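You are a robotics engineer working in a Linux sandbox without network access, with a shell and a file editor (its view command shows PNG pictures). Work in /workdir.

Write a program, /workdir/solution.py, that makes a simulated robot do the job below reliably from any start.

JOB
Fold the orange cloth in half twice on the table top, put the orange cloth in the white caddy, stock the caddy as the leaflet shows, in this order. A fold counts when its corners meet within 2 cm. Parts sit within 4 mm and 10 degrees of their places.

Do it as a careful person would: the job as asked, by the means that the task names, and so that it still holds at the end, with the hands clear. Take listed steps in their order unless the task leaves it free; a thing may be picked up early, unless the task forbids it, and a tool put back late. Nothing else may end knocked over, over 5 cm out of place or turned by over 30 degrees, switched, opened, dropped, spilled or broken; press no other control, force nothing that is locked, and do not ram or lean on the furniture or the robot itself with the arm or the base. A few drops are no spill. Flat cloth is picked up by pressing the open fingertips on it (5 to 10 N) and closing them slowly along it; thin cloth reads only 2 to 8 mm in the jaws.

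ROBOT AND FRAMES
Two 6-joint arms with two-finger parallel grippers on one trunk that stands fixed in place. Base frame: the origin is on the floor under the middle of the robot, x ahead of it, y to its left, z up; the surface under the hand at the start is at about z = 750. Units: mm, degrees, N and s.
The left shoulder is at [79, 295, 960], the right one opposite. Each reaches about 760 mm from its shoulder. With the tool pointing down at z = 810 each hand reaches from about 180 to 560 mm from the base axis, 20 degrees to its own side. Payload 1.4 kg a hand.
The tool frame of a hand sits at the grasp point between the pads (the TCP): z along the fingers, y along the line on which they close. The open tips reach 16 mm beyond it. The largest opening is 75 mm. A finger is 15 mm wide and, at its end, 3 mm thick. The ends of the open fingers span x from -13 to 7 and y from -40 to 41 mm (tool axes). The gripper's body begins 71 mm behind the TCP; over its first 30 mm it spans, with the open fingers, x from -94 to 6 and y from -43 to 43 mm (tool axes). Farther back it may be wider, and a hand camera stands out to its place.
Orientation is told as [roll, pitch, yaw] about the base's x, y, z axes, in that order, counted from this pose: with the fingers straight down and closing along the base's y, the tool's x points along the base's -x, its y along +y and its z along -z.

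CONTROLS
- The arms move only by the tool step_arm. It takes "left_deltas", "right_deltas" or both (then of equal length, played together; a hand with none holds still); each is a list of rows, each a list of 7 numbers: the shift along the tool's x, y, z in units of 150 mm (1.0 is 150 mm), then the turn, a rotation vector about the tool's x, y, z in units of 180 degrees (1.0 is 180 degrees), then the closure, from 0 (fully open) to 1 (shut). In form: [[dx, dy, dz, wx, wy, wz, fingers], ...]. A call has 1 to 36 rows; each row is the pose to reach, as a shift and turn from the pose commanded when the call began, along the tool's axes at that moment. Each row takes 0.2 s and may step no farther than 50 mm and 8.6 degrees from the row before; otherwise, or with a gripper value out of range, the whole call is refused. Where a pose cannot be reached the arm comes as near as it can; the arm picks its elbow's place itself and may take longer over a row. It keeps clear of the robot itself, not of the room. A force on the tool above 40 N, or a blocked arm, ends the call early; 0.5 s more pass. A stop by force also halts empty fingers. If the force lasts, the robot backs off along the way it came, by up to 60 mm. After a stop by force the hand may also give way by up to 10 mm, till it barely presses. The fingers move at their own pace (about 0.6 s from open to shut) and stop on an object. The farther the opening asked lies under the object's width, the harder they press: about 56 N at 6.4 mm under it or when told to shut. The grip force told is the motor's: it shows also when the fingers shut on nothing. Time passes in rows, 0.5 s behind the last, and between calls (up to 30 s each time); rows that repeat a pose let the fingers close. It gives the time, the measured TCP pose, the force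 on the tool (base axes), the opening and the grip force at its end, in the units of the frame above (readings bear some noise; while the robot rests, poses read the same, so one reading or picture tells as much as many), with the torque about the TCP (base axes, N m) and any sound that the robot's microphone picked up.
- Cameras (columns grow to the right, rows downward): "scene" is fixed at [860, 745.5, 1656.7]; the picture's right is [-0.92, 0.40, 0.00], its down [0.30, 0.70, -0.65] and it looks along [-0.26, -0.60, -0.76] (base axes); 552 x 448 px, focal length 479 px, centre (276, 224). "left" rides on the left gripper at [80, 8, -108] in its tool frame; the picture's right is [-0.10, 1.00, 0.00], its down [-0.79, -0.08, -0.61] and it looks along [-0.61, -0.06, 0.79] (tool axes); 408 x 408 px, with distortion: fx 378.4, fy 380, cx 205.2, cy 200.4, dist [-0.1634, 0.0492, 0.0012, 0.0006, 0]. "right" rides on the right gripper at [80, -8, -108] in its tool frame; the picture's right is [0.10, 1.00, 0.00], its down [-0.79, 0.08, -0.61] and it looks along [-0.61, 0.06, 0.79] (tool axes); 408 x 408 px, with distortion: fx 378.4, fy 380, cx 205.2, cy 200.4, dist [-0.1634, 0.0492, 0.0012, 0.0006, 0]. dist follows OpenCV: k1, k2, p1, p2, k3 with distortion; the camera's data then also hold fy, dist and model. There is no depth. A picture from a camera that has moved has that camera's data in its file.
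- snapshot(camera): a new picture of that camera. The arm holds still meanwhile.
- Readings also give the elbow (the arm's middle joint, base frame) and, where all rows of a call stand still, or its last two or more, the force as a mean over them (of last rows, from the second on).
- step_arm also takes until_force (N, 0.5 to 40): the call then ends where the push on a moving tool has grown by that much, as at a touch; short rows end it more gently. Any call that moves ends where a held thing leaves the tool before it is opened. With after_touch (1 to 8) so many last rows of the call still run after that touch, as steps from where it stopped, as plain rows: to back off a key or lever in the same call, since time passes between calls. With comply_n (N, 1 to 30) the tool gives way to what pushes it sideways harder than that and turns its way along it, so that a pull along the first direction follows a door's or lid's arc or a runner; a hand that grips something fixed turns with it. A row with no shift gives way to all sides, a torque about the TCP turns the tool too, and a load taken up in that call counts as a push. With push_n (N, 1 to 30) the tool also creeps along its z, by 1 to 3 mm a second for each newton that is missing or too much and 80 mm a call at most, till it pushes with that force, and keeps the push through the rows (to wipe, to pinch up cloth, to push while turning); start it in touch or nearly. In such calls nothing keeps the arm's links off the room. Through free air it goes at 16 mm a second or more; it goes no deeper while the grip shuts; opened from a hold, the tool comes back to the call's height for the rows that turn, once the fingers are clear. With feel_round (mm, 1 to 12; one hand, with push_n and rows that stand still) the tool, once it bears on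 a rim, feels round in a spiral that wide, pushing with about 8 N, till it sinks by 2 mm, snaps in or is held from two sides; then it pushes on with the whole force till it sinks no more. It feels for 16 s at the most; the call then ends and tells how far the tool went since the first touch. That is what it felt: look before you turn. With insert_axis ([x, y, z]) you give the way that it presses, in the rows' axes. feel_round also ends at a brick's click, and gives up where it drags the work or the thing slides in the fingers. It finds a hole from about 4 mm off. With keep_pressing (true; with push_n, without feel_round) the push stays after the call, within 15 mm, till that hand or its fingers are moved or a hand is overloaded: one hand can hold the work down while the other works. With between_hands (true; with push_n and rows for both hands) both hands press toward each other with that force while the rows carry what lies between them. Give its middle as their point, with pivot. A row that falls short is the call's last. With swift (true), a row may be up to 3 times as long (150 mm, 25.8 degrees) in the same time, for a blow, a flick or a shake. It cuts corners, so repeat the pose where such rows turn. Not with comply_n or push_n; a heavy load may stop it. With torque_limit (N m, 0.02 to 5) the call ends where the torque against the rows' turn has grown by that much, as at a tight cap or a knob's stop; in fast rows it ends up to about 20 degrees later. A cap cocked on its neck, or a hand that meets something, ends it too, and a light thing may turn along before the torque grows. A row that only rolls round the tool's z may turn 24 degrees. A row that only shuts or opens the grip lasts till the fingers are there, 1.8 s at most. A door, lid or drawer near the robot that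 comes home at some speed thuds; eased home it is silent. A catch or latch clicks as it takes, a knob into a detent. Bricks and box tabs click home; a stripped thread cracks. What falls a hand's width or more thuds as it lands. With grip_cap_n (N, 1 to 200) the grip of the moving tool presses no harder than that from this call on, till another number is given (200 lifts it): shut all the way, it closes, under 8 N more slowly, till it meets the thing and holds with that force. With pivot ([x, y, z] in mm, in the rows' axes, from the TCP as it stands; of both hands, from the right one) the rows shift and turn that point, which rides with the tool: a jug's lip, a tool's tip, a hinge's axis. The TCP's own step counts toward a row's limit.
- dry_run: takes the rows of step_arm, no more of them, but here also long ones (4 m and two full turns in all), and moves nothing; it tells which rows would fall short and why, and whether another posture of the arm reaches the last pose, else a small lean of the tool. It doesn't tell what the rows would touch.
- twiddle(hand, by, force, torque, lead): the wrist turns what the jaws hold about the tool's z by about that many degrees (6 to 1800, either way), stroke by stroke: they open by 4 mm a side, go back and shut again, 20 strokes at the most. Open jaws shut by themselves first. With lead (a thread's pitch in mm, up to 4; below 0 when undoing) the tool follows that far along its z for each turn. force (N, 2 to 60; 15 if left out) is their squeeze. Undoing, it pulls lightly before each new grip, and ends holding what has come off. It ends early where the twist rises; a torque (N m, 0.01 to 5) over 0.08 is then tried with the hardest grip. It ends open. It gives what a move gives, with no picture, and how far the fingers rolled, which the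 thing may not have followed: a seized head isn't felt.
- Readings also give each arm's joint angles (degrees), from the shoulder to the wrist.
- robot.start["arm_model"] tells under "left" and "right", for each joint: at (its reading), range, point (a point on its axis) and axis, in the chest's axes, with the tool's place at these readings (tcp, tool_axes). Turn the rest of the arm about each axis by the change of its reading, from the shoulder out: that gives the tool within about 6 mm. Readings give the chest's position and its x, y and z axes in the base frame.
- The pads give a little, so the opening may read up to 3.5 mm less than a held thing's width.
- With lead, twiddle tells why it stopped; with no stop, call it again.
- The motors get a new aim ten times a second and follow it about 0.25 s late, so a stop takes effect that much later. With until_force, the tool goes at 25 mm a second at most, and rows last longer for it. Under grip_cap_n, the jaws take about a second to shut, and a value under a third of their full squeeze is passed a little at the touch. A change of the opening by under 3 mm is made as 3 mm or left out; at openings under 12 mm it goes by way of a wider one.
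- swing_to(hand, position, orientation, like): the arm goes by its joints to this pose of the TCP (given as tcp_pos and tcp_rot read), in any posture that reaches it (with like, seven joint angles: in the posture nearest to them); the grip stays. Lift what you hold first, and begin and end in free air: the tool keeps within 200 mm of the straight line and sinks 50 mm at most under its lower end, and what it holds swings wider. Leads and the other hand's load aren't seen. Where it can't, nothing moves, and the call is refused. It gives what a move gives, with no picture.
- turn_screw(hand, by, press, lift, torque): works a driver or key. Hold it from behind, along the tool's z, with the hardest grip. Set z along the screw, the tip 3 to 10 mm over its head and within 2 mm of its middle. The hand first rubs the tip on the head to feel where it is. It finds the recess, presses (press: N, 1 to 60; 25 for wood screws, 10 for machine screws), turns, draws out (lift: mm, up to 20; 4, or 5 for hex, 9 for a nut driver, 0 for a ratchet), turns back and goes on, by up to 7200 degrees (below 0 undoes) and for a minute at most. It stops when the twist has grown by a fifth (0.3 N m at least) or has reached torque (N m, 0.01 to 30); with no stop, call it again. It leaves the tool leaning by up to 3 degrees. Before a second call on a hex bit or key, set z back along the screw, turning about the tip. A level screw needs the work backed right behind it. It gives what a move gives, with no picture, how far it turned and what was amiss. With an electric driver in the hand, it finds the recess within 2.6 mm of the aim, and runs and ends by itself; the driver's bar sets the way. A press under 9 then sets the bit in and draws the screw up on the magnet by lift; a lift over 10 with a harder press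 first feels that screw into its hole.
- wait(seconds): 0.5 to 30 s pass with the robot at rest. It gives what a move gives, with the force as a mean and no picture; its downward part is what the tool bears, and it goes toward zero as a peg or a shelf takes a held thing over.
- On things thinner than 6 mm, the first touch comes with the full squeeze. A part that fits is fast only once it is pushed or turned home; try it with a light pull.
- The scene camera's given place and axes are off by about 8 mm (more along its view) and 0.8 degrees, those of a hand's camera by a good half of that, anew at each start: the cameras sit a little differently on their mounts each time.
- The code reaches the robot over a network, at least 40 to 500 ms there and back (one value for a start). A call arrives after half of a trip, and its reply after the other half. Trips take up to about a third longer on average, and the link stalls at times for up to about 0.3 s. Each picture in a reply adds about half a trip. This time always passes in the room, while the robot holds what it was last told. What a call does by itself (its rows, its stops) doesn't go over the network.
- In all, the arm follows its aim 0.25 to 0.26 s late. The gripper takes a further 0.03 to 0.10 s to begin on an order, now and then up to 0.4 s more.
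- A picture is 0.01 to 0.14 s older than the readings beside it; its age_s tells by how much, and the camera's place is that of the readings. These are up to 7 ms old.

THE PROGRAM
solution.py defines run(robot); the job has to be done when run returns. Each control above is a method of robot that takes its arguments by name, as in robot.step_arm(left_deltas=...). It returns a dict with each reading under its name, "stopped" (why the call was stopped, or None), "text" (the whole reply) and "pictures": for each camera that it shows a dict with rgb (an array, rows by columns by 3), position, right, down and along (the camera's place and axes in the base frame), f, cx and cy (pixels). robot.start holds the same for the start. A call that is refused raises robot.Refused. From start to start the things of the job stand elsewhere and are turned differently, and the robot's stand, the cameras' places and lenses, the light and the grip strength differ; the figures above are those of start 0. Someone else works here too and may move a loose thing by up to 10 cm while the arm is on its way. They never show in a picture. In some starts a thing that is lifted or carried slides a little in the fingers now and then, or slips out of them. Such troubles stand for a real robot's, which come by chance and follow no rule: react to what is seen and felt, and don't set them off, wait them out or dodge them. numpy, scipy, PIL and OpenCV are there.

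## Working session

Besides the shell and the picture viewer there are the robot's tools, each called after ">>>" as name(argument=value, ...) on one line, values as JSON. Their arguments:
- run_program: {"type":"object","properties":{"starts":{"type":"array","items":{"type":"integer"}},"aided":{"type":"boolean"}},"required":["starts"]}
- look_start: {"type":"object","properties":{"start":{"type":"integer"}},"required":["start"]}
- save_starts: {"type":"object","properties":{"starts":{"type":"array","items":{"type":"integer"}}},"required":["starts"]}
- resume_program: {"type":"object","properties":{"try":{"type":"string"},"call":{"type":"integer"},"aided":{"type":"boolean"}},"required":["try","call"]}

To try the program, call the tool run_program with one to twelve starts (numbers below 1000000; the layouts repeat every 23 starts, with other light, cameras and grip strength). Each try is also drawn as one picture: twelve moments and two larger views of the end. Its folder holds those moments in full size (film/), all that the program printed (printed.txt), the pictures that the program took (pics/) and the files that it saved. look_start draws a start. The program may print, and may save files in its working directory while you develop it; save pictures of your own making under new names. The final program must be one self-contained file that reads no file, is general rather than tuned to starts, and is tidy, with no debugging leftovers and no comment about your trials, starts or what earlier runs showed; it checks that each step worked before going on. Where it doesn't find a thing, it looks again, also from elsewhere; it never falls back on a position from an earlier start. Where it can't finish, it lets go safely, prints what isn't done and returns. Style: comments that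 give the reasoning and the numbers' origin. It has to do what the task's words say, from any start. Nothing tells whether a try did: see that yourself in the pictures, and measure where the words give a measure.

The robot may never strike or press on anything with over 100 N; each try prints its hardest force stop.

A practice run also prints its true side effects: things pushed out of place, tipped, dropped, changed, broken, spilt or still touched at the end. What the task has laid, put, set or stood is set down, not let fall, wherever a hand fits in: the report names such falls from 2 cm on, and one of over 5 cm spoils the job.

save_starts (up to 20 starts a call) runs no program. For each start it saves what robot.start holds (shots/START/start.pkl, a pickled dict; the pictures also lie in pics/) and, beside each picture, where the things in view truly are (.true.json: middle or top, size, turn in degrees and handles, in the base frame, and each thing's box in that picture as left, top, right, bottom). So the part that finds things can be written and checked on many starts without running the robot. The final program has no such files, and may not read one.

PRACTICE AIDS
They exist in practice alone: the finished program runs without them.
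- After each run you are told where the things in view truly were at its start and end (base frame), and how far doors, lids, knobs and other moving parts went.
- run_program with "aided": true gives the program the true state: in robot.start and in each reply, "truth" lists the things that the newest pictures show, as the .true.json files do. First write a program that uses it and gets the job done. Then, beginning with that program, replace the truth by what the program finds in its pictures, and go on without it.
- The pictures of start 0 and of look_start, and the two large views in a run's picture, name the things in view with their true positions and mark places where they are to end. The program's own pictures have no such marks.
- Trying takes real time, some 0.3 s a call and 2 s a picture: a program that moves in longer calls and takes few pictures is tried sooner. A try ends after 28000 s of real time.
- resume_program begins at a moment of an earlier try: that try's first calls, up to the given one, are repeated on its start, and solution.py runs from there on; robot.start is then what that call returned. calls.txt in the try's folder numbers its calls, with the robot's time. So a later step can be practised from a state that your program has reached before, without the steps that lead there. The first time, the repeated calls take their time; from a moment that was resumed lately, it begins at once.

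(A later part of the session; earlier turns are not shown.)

```bash
cd /workdir; cat src/65_kit.py
```

```text
# ------------------------------------------------------------------ handling the parts

SEEN = 0.27    # a part that is there shows 0.35 to 0.9 of its edges, a wrong guess under 0.25
# Tool axes: the place on the pads where a part's axis is to lie. A lying part is taken nearer to the
# fingertips, which then stay off the table.
PAD, PAD_END = vec(-3, 0, 0), vec(0, 0, 8)
# Heights at which a part is gripped: on its straight flank, with the fingertips just above a hole's rim.
GRIP_HEIGHTS = {"spray": 58, "refill bottle": 57, "water bottle": 57, "funnel": 62, "brush": 62}
SEARCHED = 285    # mm from the table's edge: the strip in which the things of the job stand
CLOTH_END = 500    # the cloth, and the hands that slide it, stay to the left of this
CLOTH_WORK = vec(538, 70)    # a camera at the cloth's right corner would touch a bottle that stands within this
NO_LOAD = np.zeros((0, 4))


class Cramped(Trouble):
    """No hand has the room to take a part."""


class Crowded(Trouble):
    """No free place is known for a part."""


def backed(pose, distance):
    return pose[0] - distance * pose[1][..., 2], pose[1]


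def stands(pose):
    return pose[1][2, 2] > 0.9


class Kit:
    """Finds the five parts, and carries them."""

    def __init__(self, survey):
        self.survey, self.room, self.arms = survey, survey.room, list(survey.arms.values())
        self.parts = [Part(name) for name in OUTLINES]
        self.views, self.seated = [], []
        self.level = np.zeros((0, 3))    # places where a bottle can stand
        self.cloth_to_fold = True
        self.arm = self.part = self.hold = None    # who carries what, and its pose in the hand

    def note(self, part, pose):
        part.pose = pose
        self.room.things.pop(part.name, None)
        if pose is not None:
            self.room.things[part.name] = part.balls()

    def others(self, part):
        return [other for other in self.parts if other is not part and other.pose is not None]

    def balls(self):
        return np.vstack([NO_LOAD, *[part.balls() for part in self.others(None)]])

    def check(self, part, view, pose, slack=10):
        """The pose near a guess at which a part rests, and the share of its edges that the picture shows."""
        pose = part.resting(pose[0], pose[1][:, 2])
        spread = (slack, slack, 3, 0.5, 0.5) if stands(pose) else (slack, 3, slack, 0.8, 12)
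        pose, share = part.fit(view, pose, spread, self.others(part), (HOLE_DEPTH + 1) * (stands(pose) and part.slim))
        if share > SEEN:
            self.see_level(part, view, pose)
        # One picture tells the distance poorly: the part is where the sight meets its resting height.
        rest, sight = part.resting(pose[0], pose[1][:, 2]), unit(carried(pose, part.length / 2 * Z) - view.pose[0])
        return shifted(rest, at_height(sight, 0) * (rest[0] - pose[0])[2] / sight[2] * (sight[2] < -0.4)), share

    def see_level(self, part, view, pose):
        """Notes whether a part rests on the brown table, on the cloth or on the grey board."""
        if stands(pose):
            points = pose[0] + (part.radii[0] + 5) * toward(np.arange(0, 360, 15))
        else:
            points = carried(pose, grid(vec(-1, 1) * (part.radius + 4), [0], np.linspace(0, 60, 12)))
        points[:, 2] = TABLE_Z + BOARD / 2
        seen = view.shows(view.project(points)) & (view.pose[0][2] > TABLE_Z + 0.4 * norm(points - view.pose[0]))
        for one, place in [(part, pose), *[(other, other.pose) for other in self.others(part)]]:
            seen &= ~one.covers(points, view.pose[0], place)
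        if seen.sum() > 3:
            brown = pick(cv2.GaussianBlur(warmth(view), (0, 0), 1.0), view.project(points[seen]))
            part.level = np.median(np.select([brown < 0.6, brown < 4.2], [BOARD, 0], 3.5))

    def recognise(self, part, views):
        """A part's likeliest pose in the pictures, or None, and whether two of them agree on it."""
        places = self.room.at(*grid(np.arange(-250, TABLE_END, 4), np.arange(-8, SEARCHED + 10, 4)).T)
        places = places[np.any([view.shows(view.project(places + 40 * Z)) for view in views], 0)]
        best = (SEEN + 0.05, None, False)
        for lying in (False, True):
            part.level = BOARD / 2
            guess = part.search(views, places, lying)
            fits = sorted((self.check(part, view, guess, 5) for view in views), key=lambda fit: -fit[1])[:2]
            shares = [share for _, share in fits if share >= 0] or [0]
            if np.mean(shares) > best[0] and self.room.local(carried(fits[0][0], part.length / 2 * Z))[1] < SEARCHED + 10:
                agreed = len(shares) == 2 and shares[1] > 0.7 * SEEN
                best = np.mean(shares), blend(fits[0][0], fits[1][0], 0.5 * agreed), agreed
                if best[0] > 0.6:
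                    break
        return best[1:]

    def find(self, parts, x=520):
        """Looks along the table, first around x, until these parts are found."""
        for part in parts:
            self.note(part, None)
        # An unknown part may stand anywhere.
        self.room.boxes["unknown"] = [box(self.room.frame, (-600, TABLE_END), (0, 900), (0, 125))]
        areas = [self.room.at(*grid((middle - 125, middle + 125), (10, 250), (40,)).T) for middle in
                 np.minimum(x + vec(0, 0, 0, -150, -150, 100, 100, -350, -350, -550, -550), TABLE_END - 110)]
        self.views, hinted = [], None
        while areas and len(self.views) < 16 and any(part.pose is None for part in parts):
            # What one picture alone has shown is looked at next, but not twice running.
            hinted = None if hinted is None else carried(hinted, grid((-40, 40), (-40, 40), (0, 100)))
            area = areas.pop(0) if hinted is None else hinted
            for arm in sorted(self.arms, key=lambda arm: norm(area.mean(0) - TURRET[arm.side])):
                pose = self.survey.vantage(arm, area, 380 if hinted is None else 320, self.views[-2:])
                if pose is not None:
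                    self.room.travel(arm, pose, ("unknown",) * bool(fingertips(arm)[2] < TABLE_Z + 125), FULL_GAP)
                    self.views.append(self.survey.picture(arm))
                    break
            followed, hinted = hinted is not None, None
            for part in parts:
                if part.pose is None and len(self.views) >= 2:
                    pose, agreed = self.recognise(part, self.views[-4:])
                    self.note(part, pose if agreed else None)
                    hinted = hinted if agreed or followed or pose is None else pose
        del self.room.boxes["unknown"]
        if any(part.pose is None for part in parts):
            raise Trouble("not found: " + ", ".join(part.name for part in parts if part.pose is None))
        self.see_places()

    def begin(self):
        # Behind the strip stand other things: low ones first, then sprayers and a carton, and on the
        # left the leaflet.
        frame, brush = self.room.frame, self.parts[-1]
        self.room.boxes["behind"] = [box(frame, (190, TABLE_END), (SEARCHED, 900), (0, 75)),
                                     box(frame, (190, TABLE_END), (400, 900), (0, 135)),
                                     box(frame, (-600, 190), (370, 900), (0, 300))]
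        self.find(self.parts)
        if brush.upright:    # it stands near the right end of a block, which may be turned by 15 degrees
            self.room.boxes["holder"] = [box((at_height(brush.pose[0], TABLE_Z), frame[1]), (-96, 30), (-35, 35), (0, 38))]

    def ratings(self, arm, poses, gap, part, back):
        """How ill each of many poses suits the hand, together with the ways up from it and `back` to where
        it looks with open fingers; inf where it cannot be."""
        costs = np.full(len(poses[0]), np.inf)
        rooms = joint_room(arm.joints(poses))
        tried = np.flatnonzero(rooms.min(1) > 3)
        poses, but = chosen(poses, tried), (part.name, self.room.other(arm).side)
        misfits = np.hstack([self.room.misfits(arm, pose, width, but) for pose, width in
                             ((poses, gap), (shifted(poses, 50 * Z), gap), (backed(poses, back), min(gap + 20, FULL_GAP)))])
        cramped = (np.maximum(25 - rooms[tried], 0) ** 2).sum(1) / 400
        tips = body(arm, poses, gap)[:, :TIP_BALLS]
        fits = (misfits.max(1, initial=0) < 2) & ((tips[..., 2] - tips[..., 3]).min(1, initial=np.inf) > TABLE_Z + 3)
        costs[tried] = np.where(fits, (misfits ** 2).sum(1) / 3 + cramped, np.inf)
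        return costs

    def opening(self, part):
        return 2 * part.radius + 18

    def reach_in(self, part, height):
        """How far the hand goes forward from where it looks to where it grips."""
        return part.length - height + 32 if part.upright else 65

    def plan(self, part, goals, heights):
        """The arm, the grip (as a pose of the hand in the part's frame) and the one of the goals that best
        let the part be taken and set down; or None."""
        # Tilts count from the part's length. The camera sees a held part and its hole best when the
        # hand leans a little; a part that stays lying is best taken from above.
        if stands(goals[0]):
            tilts = np.arange(-65, 66, 13 if part.upright else 5)
            awkward = ((tilts - 15) / 40) ** 2
        else:
            tilts = np.r_[-130:-49:10, 50:131:10]
            awkward = ((abs(tilts) - 90) / 40) ** 2
        azimuths = np.arange(0, 360, 9)
        grips = grid(heights, tilts, azimuths)
        local = placed(grips[:, :1] * Z, tool(grips[:, 2], grips[:, 1]), PAD if part.upright else PAD_END)
        best, way_in = (np.inf, None), self.reach_in(part, min(heights))
        for arm in self.arms:
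            taking = self.ratings(arm, compose(part.pose, local), self.opening(part), part, way_in).reshape(-1, len(azimuths))
            useful = np.flatnonzero(np.repeat(np.isfinite(taking.min(1)), len(azimuths)))
            for rank, goal in enumerate(goals if len(useful) else ()):
                setting = np.full(len(grips), np.inf)
                setting[useful] = self.ratings(arm, compose(goal, chosen(local, useful)), self.opening(part) - 6, part, way_in)
                setting = setting.reshape(taking.shape)
                costs = (taking + (setting.min(1, keepdims=True) if stands(goal) else setting)).ravel()
                costs += np.interp(grips[:, 1], tilts, awkward) + 0.3 * rank
                if costs.min() < best[0]:
                    best = costs.min(), (arm, chosen(local, costs.argmin()), goal)
        return best[1]

    def take(self, part, goals, heights):
        """Grips a part and lifts it. Returns the one of the goals that it is to go to."""
        least = SEEN
        for _ in range(6):
            plan = self.plan(part, goals, heights)
            if plan is None:
                raise Cramped(f"no hand can take the {part.name} and set it down")
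            arm, local, goal = plan
            way_in, before = self.reach_in(part, local[0][2]), part.pose
            self.room.travel(arm, backed(compose(before, local), way_in), (), min(self.opening(part) + 20, FULL_GAP))
            pose, share = self.check(part, self.survey.picture(arm), before)
            if share < least:
                self.find([part], self.room.local(before[0])[0])
                if apart(before, part.pose)[0] < 20:    # it is there, but shows little from where the hand comes
                    least /= 2
                continue
            self.note(part, pose)
            if apart(before, pose)[0] > 15:
                continue
            grasp = compose(pose, local)
            if not arm.move(backed(grasp, way_in - 10), backed(grasp, 18), speed=110, opening=self.opening(part)):
                arm.move(grasp, speed=50)
                arm.settle(grasp, 2.5, 1)
                grip({arm: [0] * 3}, grip_cap_n=45)
                if abs(arm.gap + 1.5 - 2 * part.radius) < 3:
                    # The pads have centred the part between them; its x axis is taken along theirs.
                    place, axes = relative(arm.pose, pose)
                    axis, start = unit(axes[:, 2] * vec(1, 0, 1)), arm.pose
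                    if not arm.move(shifted(start, 12 * Z), shifted(start, 45 * Z), speed=60, free=False):
                        if part.upright and not part.slim:
                            self.level = np.vstack([self.level, pose[0]])
                        self.note(part, None)
                        self.arm, self.part = arm, part
                        self.holding((place * vec(1, 0, 1), np.c_[np.cross(Y, axis), Y, axis]))
                        return goal
                    arm.move(shifted(arm.pose, -6 * Z), speed=30, free=False)    # it slid out: let it stand again
                grip({arm: [self.opening(part)] * 2})
            arm.move(backed(arm.pose, way_in), speed=100)
        raise Trouble(f"the {part.name} could not be gripped")

    def holding(self, hold):
        self.hold = hold
        self.arm.load = NO_LOAD if hold is None else self.part.balls(hold)
        if hold is None:
            self.arm = self.part = None

    @property
    def held(self):
        return compose(self.arm.pose, self.hold)

    def in_hand(self, view, felt=False):
        """Corrects the held part's pose by a picture. Returns whether the part was seen. Its depth in
        the grip is kept unless it has clearly slid; if that depth was `felt`, it is kept anyway."""
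        part, arm = self.part, self.arm
        others = self.others(part)
        pose, height = self.held, norm(self.hold[0])
        if part.slim:
            likeness(view, pale=True)    # its thin end takes on the white of the caddy below
            pose, share = part.fit(view, part.swung(view, pose, height), (1, 1.5, 0.8, 1, 1), others)
        else:
            pose, share = part.fit(view, pose, (8, 1.5, 0.8, 1, 5), others)
        if not felt and part.radius > 10:
            slid, slid_share = part.fit(view, pose, (4, 1.5, 10, 1, 4), others)
            if slid_share > share and norm(slid[0] - pose[0]) > 8:
                pose, share = slid, slid_share
        if 0 <= share < SEEN:
            guesses = [compose(arm.pose, compose((np.zeros(3), about(Y, tilt)), compose(self.hold, (-slide * Z, np.eye(3)))))
                       for slide, tilt in grid((0, 20, 40), (0, 15, -15))]
            other, other_share = max((part.fit(view, guess, (8, 1.5, 10, 1, 8), others) for guess in guesses),
                                     key=lambda fit: fit[1])
            if other_share > share + 0.15:
                pose, share = other, other_share
        if share > 0.6 * SEEN:
            self.holding(relative(arm.pose, part.swung(view, pose, height) if part.slim else pose))
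        return share > 0.6 * SEEN

    def settings(self, foot):
        """The hand's poses all around that stand the held part on `foot`, and how ill each suits it."""
        arm = self.arm
        poses = compose((foot, about(Z, np.arange(0, 360, 3.0))), inverted(self.hold))
        arm.load = NO_LOAD
        but = (self.room.other(arm).side,)
        costs = sum(self.room.strain(arm, pose, self.opening(self.part) - 6, but)
                    for pose in (poses, backed(poses, 50), shifted(poses, 60 * Z))) / 3
        self.holding(self.hold)
        # The camera is to see the foot past the other parts.
        eyes = compose(poses, self.survey.mounts[arm.side])[0][:, None]
        sights = (foot + HOLE_DEPTH * Z + unit(eyes - foot) * np.arange(20, 120, 10)[:, None]) @ np.eye(3, 4)
        costs += 0.7 * (clearance(sights, np.vstack([self.balls(), np.zeros(4)])).min(1) < 4)
        return poses, costs + (np.maximum(25 - joint_room(arm.joints(poses)), 0) ** 2).sum(1) / 400

    def setting(self, foot, like=None):
        """The hand's pose that stands the held part on `foot`, turned as it suits best or as in `like`."""
        if like is not None:
            return compose((foot, about(Z, heading(like[1] @ self.hold[1][:, 1]) - 90)), inverted(self.hold))
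        poses, costs = self.settings(foot)
        if costs.min() > 60:
            raise Trouble(f"the hand cannot set the {self.part.name} down as it holds it")
        return chosen(poses, costs.argmin())

    def release(self):
        """Opens the fingers where the part rests, draws back and takes a picture of it."""
        arm, part = self.arm, self.part
        arm.relax()
        pose, height = self.held, norm(self.hold[0])
        grip({arm: [arm.gap + 6, self.opening(part) - 6]})
        self.holding(None)
        self.note(part, part.resting(pose[0], pose[1][:, 2]))
        start = arm.pose
        arm.move(backed(start, 15), backed(start, 35), speed=70)
        back, wider = backed(start, self.reach_in(part, height)), min(self.opening(part) + 14, FULL_GAP)
        roomy = self.room.air(body(arm, blend(start, back, 0.8), wider), (part.name,)).min() > 8
        arm.move(back, speed=110, opening=wider if roomy else None)
        return self.survey.picture(arm)

    def see_places(self):
        """Notes the places well to the right of the cloth where the pictures show only board or only wood."""
        spots = self.room.at(*grid(np.arange(490, TABLE_END - 25, 10), np.arange(40, 250, 10), (2,)).T)
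        disc = np.vstack([radius * toward(np.arange(0, 360, 20)) for radius in (9, 18, 27)])
        plain, grey = np.zeros((2, len(spots)))
        for view in self.views:
            view = view.without(self.balls())
            seen = view.project(spots[:, None] + disc)
            brown = pick(cv2.GaussianBlur(warmth(view), (0, 0), 1.5), seen)
            even = (abs(brown + 0.4) < 1.2).all(1) | (abs(brown - 3.3) < 2.2).all(1)
            plain += np.where(even, 1, -1) * view.shows(seen).all(1)
            grey += (0.6 - brown.mean(1)) * (even & view.shows(seen).all(1))
        spots[:, 2] = TABLE_Z + BOARD * (grey > 0)
        self.level = np.unique(np.vstack([self.level, spots[plain > 0]]).round(), axis=0)

    def seek_places(self):
        """Looks at the table's right end from a new side, with an empty hand."""
        area = self.room.at(*grid((550, TABLE_END - 15), (20, 240)).T)
        arm = min((arm for arm in self.arms if arm is not self.arm), key=lambda arm: norm(area.mean(0) - TURRET[arm.side]))
        self.views.append(self.survey.look(arm, area, 340, earlier=self.views[-3:]))
        self.see_places()

    def free_spots(self, part):
        """Up to five level places for a part, as poses, with the most room around them."""
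        air = self.room.air(np.c_[self.level + 35 * Z, np.full(len(self.level), 18)], ("table", part.name))
        places = self.room.local(self.level)[:, :2]
        air[(places < CLOTH_WORK + 30).all(1) & self.cloth_to_fold] = 0
        rating = np.minimum(air, 50) - abs(places[:, 0] - 540) / 20
        spots = []
        for index in np.argsort(-rating):
            if air[index] > 8 and all(norm(self.level[index] - other) > 35 for other in spots):
                spots.append(self.level[index])
        if not spots:
            raise Crowded("there is no free place to stand a bottle")
        return [(spot, np.eye(3)) for spot in spots[:5]]

    def clear(self, part):
        """Stands a bottle on a free place, if it lies or is in the way of the work on the cloth."""
        if self.part is None:
            if part.pose is None:
                self.find([part])
            if part.upright and (self.room.local(part.pose[0])[:2] > CLOTH_WORK).any():
                return
        goals = self.free_spots(part)
        if self.part is None:
            heights = GRIP_HEIGHTS[part.name] - (vec(0) if part.upright else vec(5, 17))
            if not part.upright and self.plan(part, goals, heights) is None:
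                self.lay_out(part, lambda: self.plan(part, self.free_spots(part), heights))
            goals = [self.take(part, self.free_spots(part), heights)]
        self.set_down(goals)

    def lay_out(self, part, suits):
        """Moves a lying part to where a hand can take it aslant, as `suits` tells for the place noted."""
        start, middle, by_foot = part.pose, part.length / 2 * Z, (14, 27, 40)
        for x, y in ((330, 130), (650, 170), (530, 90), self.room.local(carried(start, middle))[:2]):
            goals = []
            for angle in range(0, 360, 30):
                goal = placed(self.room.at(x, y, part.radius + 2), along(toward(angle)), middle)
                self.note(part, goal)
                if self.room.air(part.balls(), (part.name, "table")).min() > 5 and suits():
                    goals.append(goal)
            self.note(part, start)
            if goals and self.plan(part, goals, by_foot):
                break
        else:
            raise Cramped(f"no hand can take the lying {part.name}")
        goal = self.take(part, goals, by_foot)
        spin = about(Z, heading(goal[1][:, 2]) - heading(self.held[1][:, 2]))
        pose = placed(carried(goal, middle), spin @ self.arm.pose[1], carried(self.hold, middle))
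        self.room.travel(self.arm, shifted(pose, 35 * Z), speed=170)
        self.arm.move(shifted(pose, 10 * Z), shifted(pose, -5 * Z), speed=30, free=False)
        pose, share = self.check(part, self.release(), part.pose)
        self.note(part, pose)

    def make_room(self, part):
        """Sets the nearest standing bottle farther away from a part."""
        def distance(pose):
            return norm((pose[0] - part.pose[0])[:2])

        for other in sorted(self.others(part), key=lambda other: distance(other.pose)):
            if other.upright and not other.slim and other not in self.seated:
                goals = [goal for goal in self.free_spots(other) if distance(goal) > distance(other.pose) + 20]
                goals.sort(key=distance, reverse=True)
                if goals and self.plan(other, goals, (GRIP_HEIGHTS[other.name],)):
                    return self.set_down([self.take(other, goals, (GRIP_HEIGHTS[other.name],))])
        raise Trouble(f"no room can be made around the {part.name}")

    def set_down(self, goals):
        """Stands the held part on the one of these free places that suits the hand best."""
        arm, part = self.arm, self.part
        foot = min((goal[0] for goal in goals), key=lambda foot: self.settings(foot)[1].min())
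        pose, part.level = self.setting(foot), foot[2] - TABLE_Z
        self.room.travel(arm, shifted(pose, 40 * Z), speed=170)
        arm.move(shifted(pose, 25 * Z), speed=60)
        self.in_hand(self.survey.picture(arm))
        pose = self.setting(foot, pose)
        if arm.move(shifted(pose, 12 * Z), shifted(pose, -7 * Z), speed=25, free=False) and (arm.pose[0] - pose[0])[2] > 5:
            self.level = self.level[norm(self.level - foot) > 40]
            raise Trouble(f"the hand cannot come down there with the {part.name}")
        pose, share = self.check(part, self.release(), part.pose)
        self.note(part, pose if share > SEEN else None)
        if share < SEEN:
            raise Trouble(f"the {part.name} does not stand")

    def after_trouble(self):
        """Finds out whether a carried part is still in the hand, and empties a hand that has lost it."""
        if self.views:    # a search was broken off
            self.room.boxes.pop("unknown", None)
        arm = self.arm
        if arm is not None and (arm.gap < 5 or not self.in_hand(self.survey.picture(arm))):
            self.holding(None)
        for arm in self.arms:
            if arm is not self.arm and arm.opening < arm.gap - 2:
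                grip({arm: [min(arm.gap + 14, FULL_GAP)] * 2})
                arm.move(backed(arm.pose, 40), speed=80)
```

```bash
cd /workdir; cat src/80_stock.py src/90_run.py
```

```text
# ------------------------------------------------------------------ stocking the caddy

CADDY_MIDDLE = vec(0, (TRAY_BACK + BLOCK_BACK) / 2, 0)
CADDY_WEIGHT = vec(0, 70, 0)    # about where it bears: the block and the bottles are the heavy end
# The caddy's way (x, y, turn) in the room's frame. It is turned near the edge, where its corners,
# 177 from its middle, clear the things behind the strip.
TURNING = vec((90, 140, 0), (150, 108, -35), (190, 108, -60))


def at_height_of(pose, other, above):
    """A pose moved straight up or down to `above` mm over another."""
    return at_height(pose[0], other[0][2] + above), pose[1]


class Stocking:
    """The holes are beyond the reach of an upright hand. So the caddy is drawn to the place where the
    cloth lay, with its holes toward the parts, and is put back afterwards."""

    def __init__(self, kit):
        self.kit, self.survey, self.room = kit, kit.survey, kit.room
        self.home = None    # where the caddy was taken from

    def spot(self):
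        """The caddy's middle and turn in the room's frame."""
        place, axes = relative(self.room.frame, self.survey.caddy)
        return np.r_[(place + axes @ CADDY_MIDDLE)[:2], heading(axes[:, 0])]

    def pose(self, spots):
        axes = self.room.frame[1] @ about(Z, spots[..., 2])
        return self.room.at(spots[..., 0], spots[..., 1]) - axes @ CADDY_MIDDLE, axes

    def seat(self, part, caddy=None):
        """Where a part's foot belongs."""
        return carried(caddy or self.survey.caddy, vec(HOLE_X[self.kit.parts.index(part)], HOLE_Y, BLOCK_TOP - HOLE_DEPTH))

    def follow(self):
        for part in self.kit.seated:
            self.kit.note(part, (self.seat(part), np.eye(3)))

    def locate(self, arm):
        """Looks for the caddy around where it is thought to be."""
        views = []
        for attempt in range(4):
            views.append(self.survey.look(arm, self.survey.caddy_corners(), 320 + 50 * attempt, earlier=views))
            view = views[-1].without(self.kit.balls())
            if self.survey.see_caddy(view, 30):
                return self.follow()
            score, spot = spot_caddy(view)    # someone may have moved it
            if score > 0.58 or attempt == 1:
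                self.survey.guess(self.survey.CADDY, spot if score > 0.58 else self.survey.x[self.survey.CADDY],
                                  np.diag(vec(20, 20, 6) ** 2))
                self.follow()
                if self.survey.see_caddy(views[-1].without(self.kit.balls()), 48):
                    return self.follow()
        raise Trouble("the caddy was lost from sight")

    def wall_grip(self, spots):
        """The arm and the grip on one of the tray's walls, in the caddy's frame, that suit the whole way."""
        side = CADDY_HALF - WALL / 2
        walls = np.array([*[(s * side, y, 90) for s in (-1, 1) for y in range(-75, 60, 20)],
                          *[(x, TRAY_BACK + WALL / 2, 0) for x in range(-100, 101, 25)]])
        grips = grid(range(len(walls)), (0, 180), range(-35, 46, 5))
        walls = walls[grips[:, 0].astype(int)]
        # The fingertips end 4 mm above the tray's floor.
        local = placed(np.c_[walls[:, :2], np.full(len(walls), TRAY_FLOOR + 7)], tool(walls[:, 2] + grips[:, 1], grips[:, 2]))
        riders = [part.name for part in self.kit.seated]
        # Drawn along a line that passes far from its weight, the caddy twists the soft wrist and stays behind.
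        poses = self.pose(spots)
        steps = np.einsum("ni,nij->nj", np.diff(poses[0] + poses[1] @ CADDY_WEIGHT, axis=0), poses[1][1:])
        levers = np.cross(local[0][:, None] - CADDY_WEIGHT, unit(steps))[..., 2]
        best = (np.inf, None, None)
        for arm in self.kit.arms:
            rooms = np.min([joint_room(arm.joints(compose(self.pose(spot), local))) for spot in spots], 0)
            tried = np.argsort(-rooms.min(1))[:150]
            costs = (np.maximum(20 - rooms[tried], 0) ** 2).sum(1) / 100 + 1000 * (rooms[tried].min(1) < 2)
            costs += ((levers[tried] / 60) ** 2).mean(1)
            but = ("caddy", self.room.other(arm).side)
            for i, spot in enumerate(spots):
                poses = compose(self.pose(spot), chosen(local, tried))
                costs += self.room.strain(arm, poses, 26, (*but, *riders, "cloth") if i else but) / (len(spots) if i else 1)
            if costs.min() < best[0]:
                best = costs.min(), arm, chosen(local, tried[costs.argmin()])
        if best[0] > 500:
            raise Trouble("no hand can draw the caddy")
        return best[1:]

    def draw(self, marks):
        """Slides the caddy through these spots by a wall of its tray."""
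        for attempt in range(3):
            way = np.vstack([self.spot(), marks])
            way[0, 2] = way[1, 2] + wrap(way[0, 2] - way[1, 2])
            spots = np.vstack([np.linspace(a, b, int(max(norm(b - a) / 25, 2)), endpoint=False)
                               for a, b in zip(way[:-1], way[1:])] + [way[-1]])
            arm, local = self.wall_grip(spots)
            self.room.park(self.room.other(arm))
            self.room.travel(arm, shifted(compose(self.survey.caddy, local), 55 * Z), opening=FULL_GAP)
            if not self.survey.see_caddy(self.survey.picture(arm).without(self.kit.balls()), 18):
                self.locate(arm)
                self.room.travel(arm, shifted(compose(self.survey.caddy, local), 55 * Z))
            self.home = self.spot() if self.home is None else self.home
            grasp = compose(self.survey.caddy, local)
            arm.move(shifted(grasp, 22 * Z), speed=100, opening=26)
            arm.move(grasp, speed=50)
            grip({arm: [0] * 2}, grip_cap_n=200)
            if 0.8 < arm.gap < 9 and apart(arm.pose, grasp)[0] < 7:
                path = [compose(self.pose(spot), local) for spot in spots[1:]]
                if not arm.move(*path, speed=70, free=False):
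                    for _ in range(2):    # the soft arm lags behind: pull on by as much
                        arm.move(path[-1], speed=40, free=False, onward=True)
                arm.relax()
            place, axes = compose(arm.pose, inverted(local))
            moved = compose((place, axes), inverted(self.survey.caddy))
            self.survey.guess(self.survey.CADDY, np.r_[place[:2], heading(axes[:, 0])], np.diag(vec(12, 12, 5) ** 2))
            self.follow()
            if "cloth" in self.room.things:
                self.room.things["cloth"][:, :2] = carried(moved, self.room.things["cloth"][:, :3])[:, :2]
            grip({arm: [24] * 2})
            arm.move(shifted(arm.pose, 20 * Z), shifted(arm.pose, 60 * Z), speed=100)
            self.locate(arm)
            off = self.spot() - marks[-1]
            if norm(off[:2]) < 24 + 8 * attempt and abs(wrap(off[2])) < 12:
                return
            # Go on with the mark after the one that it has got to.
            marks = marks[min(norm(way - self.spot()).argmin(), len(marks) - 1):]
        raise Trouble("the caddy could not be drawn to its place")

    def bring(self):
        # The parts' board reaches up to 140 mm to the left of the brush.
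        lefts = self.room.local(self.kit.balls()[:, :3])[:, 0] - self.kit.balls()[:, 3]
        limit = min(lefts.min() - 18, self.room.local(self.kit.parts[-1].pose[0])[0] - 140)
        self.draw(np.vstack([TURNING, (np.clip(limit - CADDY_HALF, 200, 300), 140, -90)]))

    def put_back(self):
        self.draw(np.vstack([TURNING[::-1], self.home]))

    def sight_seat(self, part, view, pose, guess, search):
        """A part's seat as this very picture shows it, which is free of the arm's errors; or None. It is
        within `search` mm of `guess`, and the part is at `pose`."""
        caddy, eye, seat = self.survey.caddy, view.pose[0], self.seat(part)
        points, tangents = caddy_edges((eye - caddy[0]) @ caddy[1], 3)
        points, tangents = carried(caddy, points), tangents @ caddy[1].T
        useful = (norm(points - seat - HOLE_DEPTH * Z) < 60) & ~part.covers(points, eye, pose)
        for other in self.kit.others(part):
            useful &= ~other.covers(points, eye)
        spots, steps = view.across(points, tangents)
        useful &= view.shows(spots)
        points, steps = points[useful], steps[useful]
        if len(points) < 15:
            return None
        white, shifts = view.tone.min(2), guess - seat + grid(*[range(-search, search + 1)] * 2, [0])
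        (du, dv), tried = slopes(white, 2.0), view.project(points + shifts[:, None])
        score = np.clip(pick(du, tried) * steps[:, 0] + pick(dv, tried) * steps[:, 1], -0.1, 0.4).sum(1)
        shift, image = shifts[score.argmax()], cv2.GaussianBlur(white, (0, 0), 0.9)
        for reach in (4, 2.5):
            found, weight = view.edges(image, view.project(points + shift), steps, reach, lambda d: d / 0.5)
            shift, miss, _ = robust_fit(lambda x: ((view.project(points + x) - found) * steps).sum(1) * weight,
                                        shift, reach / 3, (guess - seat, vec(search, search, 0.1) / 2))
        good = (weight > 0.4) & (abs(miss) < 1.2)
        return seat + shift if good.sum() > max(12, 0.35 * len(points)) else None

    def insert(self):
        """Sets the held part into its hole. Returns where the hole was seen."""
        kit, arm, part = self.kit, self.kit.arm, self.kit.part
        for back in (0, 0, 65):    # a hand that leans far sees the hole only from farther back
            pose = kit.setting(self.seat(part))
            aside = back * unit(at_height(compose(pose, self.survey.mounts[arm.side])[0] - self.seat(part), 0))
            self.room.travel(arm, shifted(pose, (HOLE_DEPTH + 40) * Z + aside), speed=170)
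            view = self.survey.picture(arm)
            kit.in_hand(view)
            foot = self.sight_seat(part, view, kit.held, self.seat(part), 12)
            if foot is not None:
                break
            self.locate(arm)
        else:
            foot = self.seat(part)    # as the caddy was just seen from above
        if back:
            self.room.travel(arm, shifted(kit.setting(foot, pose), (HOLE_DEPTH + 40) * Z), speed=170)
        arm.move(shifted(kit.setting(foot, pose), (HOLE_DEPTH + 20) * Z), speed=50)
        felt = False
        for attempt in range(6):
            view = self.survey.picture(arm)
            kit.in_hand(view, felt)
            seen = self.sight_seat(part, view, kit.held, foot, 4)
            foot = foot if seen is None else seen
            pose = kit.setting(foot, pose)
            # After two misses the fault is not chance, and the places around are tried.
            self.hover(foot + (HOLE_DEPTH + 7) * Z + 2.5 * toward(90 * attempt) * (attempt > 1), pose)
            arm.move(at_height_of(arm.pose, pose, HOLE_DEPTH - 11), speed=25, free=False, onward=True)
            if (arm.pose[0] - pose[0])[2] < HOLE_DEPTH - 6:
                # The hole leads now: go straight down from where it has put the hand, rocking if it jams.
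                down = at_height_of(arm.pose, pose, -6)
                arm.move(down, speed=35, free=False, onward=True)
                for depth in (2, 8):
                    if (arm.pose[0] - pose[0])[2] > 4:
                        arm.move(*[shifted(down, 3 * toward(a) - depth * Z) for a in range(0, 400, 60)],
                                 shifted(down, -depth * Z), speed=30, free=False)
                if (arm.pose[0] - pose[0])[2] < 14:
                    return foot
            if (arm.pose[0] - pose[0])[2] > HOLE_DEPTH - 12:
                # It stands on the rim, which tells how deep it is in the grip.
                kit.holding(relative(arm.pose, (at_height(kit.held[0], foot[2] + HOLE_DEPTH - 1), kit.held[1])))
                felt = True
            arm.move(at_height_of(arm.pose, kit.setting(foot, pose), HOLE_DEPTH + 14), speed=40, free=False)
        raise Trouble(f"the {part.name} does not enter its hole")

    def hover(self, point, pose):
        """Brings the held part's foot from above to a point. The rim's chamfer catches it from 3 mm off,
        and the sticking joints scatter as much, so the hand comes down anew until it is well within."""
        arm, drift = self.kit.arm, np.zeros(3)
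        for attempt in range(12):
            aim = self.kit.setting(point - drift, pose)
            arm.move(shifted(aim, 13 * Z), aim, speed=45, free=False)
            miss = self.kit.held[0] - point
            if norm(miss[:2]) < 1.2 + 0.12 * attempt and miss[2] > -5:
                break
            drift += 0.6 * miss

    def sits(self, part, view, guess):
        """Whether a picture shows a part down in its hole; None if it cannot tell."""
        foot = self.sight_seat(part, view, (guess, np.eye(3)), guess, 3)
        foot = guess if foot is None else foot
        pose, share = part.fit(view, (foot, np.eye(3)), (1.5, 1.5, 12, 2, 2), self.kit.others(part), HOLE_DEPTH + 1)
        return None if share < 0 else share > SEEN and norm(pose[0] - foot) < 9

    def stock(self, part):
        kit = self.kit
        if kit.part is None:
            if part.pose is None:
                kit.find([part], 420)
            if norm((part.pose[0] - self.seat(part))[:2]) < 15 and part.upright:    # it has got there after all
                kit.seated.append(part)
                return self.follow()
            if not part.upright and not part.slim:
                kit.clear(part)
            goals, heights = [(self.seat(part), np.eye(3))], (GRIP_HEIGHTS[part.name],)
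            if not part.upright and kit.plan(part, goals, heights) is None:
                kit.lay_out(part, lambda: kit.plan(part, goals, heights))
            kit.take(part, goals, heights)
        foot = self.insert()
        if not self.sits(part, kit.release(), foot):
            kit.note(part, None)
            raise Trouble(f"the {part.name} does not sit in its hole")
        kit.seated.append(part)
        self.follow()


# ------------------------------------------------------------------ the job

class Job:
    """The steps in their order, each checked, and tried again where it has gone wrong."""

    def __init__(self, robot):
        self.survey = Survey(robot)
        self.room, self.kit = self.survey.room, Kit(self.survey)
        self.cloth, self.stocking = Cloth(self.kit), Stocking(self.kit)
        # A picture that shows too little can also upset a fit.
        self.mishaps = Trouble, robot.Refused, ValueError, cv2.error
        self.undone = ["first fold", "second fold", "cloth in the caddy",
                       *[f"{part.name} in its hole" for part in self.kit.parts]]

    def attempt(self, step, part=None, tries=5):
        """Runs a step, which may concern a part, until it succeeds or has had its tries."""
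        trouble = None
        for _ in range(tries):
            try:
                if trouble is not None:
                    self.recover(trouble, part)
                return step() if part is None else step(part)
            except self.mishaps as new:
                print(f"Trouble: {new}")
                trouble = new
        raise trouble

    def recover(self, trouble, part):
        kit = self.kit
        self.cloth.after_trouble()
        kit.after_trouble()
        if isinstance(trouble, Crowded):
            kit.seek_places()
        if kit.part not in (None, part):
            kit.set_down(kit.free_spots(kit.part))
        if isinstance(trouble, Cramped):
            kit.make_room(part)

    def clear_cloth(self):
        """Takes the bottles off the cloth and out of the hands' way."""
        kit = self.kit
        for part in sorted(kit.parts, key=lambda part: self.room.local(part.pose[0])[0]):
            if not part.slim and (part.upright or self.room.local(part.balls()[:, :3])[:, 0].min() < CLOTH_END):
                try:
                    self.attempt(kit.clear, part)
                except self.mishaps:
                    if part.pose is None or not part.upright:    # one that stands can be worked round
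                        raise

    def fold_and_put_in(self):
        cloth, room = self.cloth, self.room
        # The parts topple at a touch, and so they do when their board is pushed.
        room.berth, room.boxes["board"] = 8, [box(room.frame, (420, TABLE_END), (5, 260), (0, BOARD))]
        self.attempt(cloth.first_fold, tries=3)
        self.undone.remove("first fold")
        self.attempt(cloth.second_fold, tries=2)
        if self.attempt(cloth.corners_meet):
            self.undone.remove("second fold")
        self.attempt(lambda: self.stocking.locate(cloth.hands[LEFT]))
        self.attempt(cloth.put_in, tries=2)
        if not self.attempt(cloth.is_in):
            raise Trouble("the cloth does not lie in the tray")
        self.undone.remove("cloth in the caddy")
        room.berth, self.kit.cloth_to_fold = 0, False
        del room.boxes["board"]

    def stock(self):
        self.undone.append("caddy back in its place")
        self.attempt(self.stocking.bring)
        for part in self.kit.parts:
            try:
                self.attempt(self.stocking.stock, part, 7)
                self.undone.remove(f"{part.name} in its hole")
            except self.mishaps:
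                self.let_go()    # the other parts can still be stocked
        self.attempt(self.stocking.put_back)
        self.undone.remove("caddy back in its place")

    def work(self):
        self.attempt(self.survey.begin, tries=2)
        self.attempt(self.kit.begin, tries=2)
        self.clear_cloth()
        self.fold_and_put_in()
        self.stock()

    def let_go(self):
        """Sets down whatever a hand still holds."""
        self.attempt(lambda: self.recover(None, None), tries=3)

    def withdraw(self):
        self.let_go()
        for arm in self.kit.arms:
            self.attempt(lambda: self.room.park(arm), tries=2)


def run(robot):
    job = Job(robot)
    for stage in (job.work, job.withdraw):
        try:
            stage()
        except job.mishaps as trouble:
            print(f"Given up: {trouble}")
    print("Not done: " + ", ".join(job.undone) if job.undone else "The job is done.")
```

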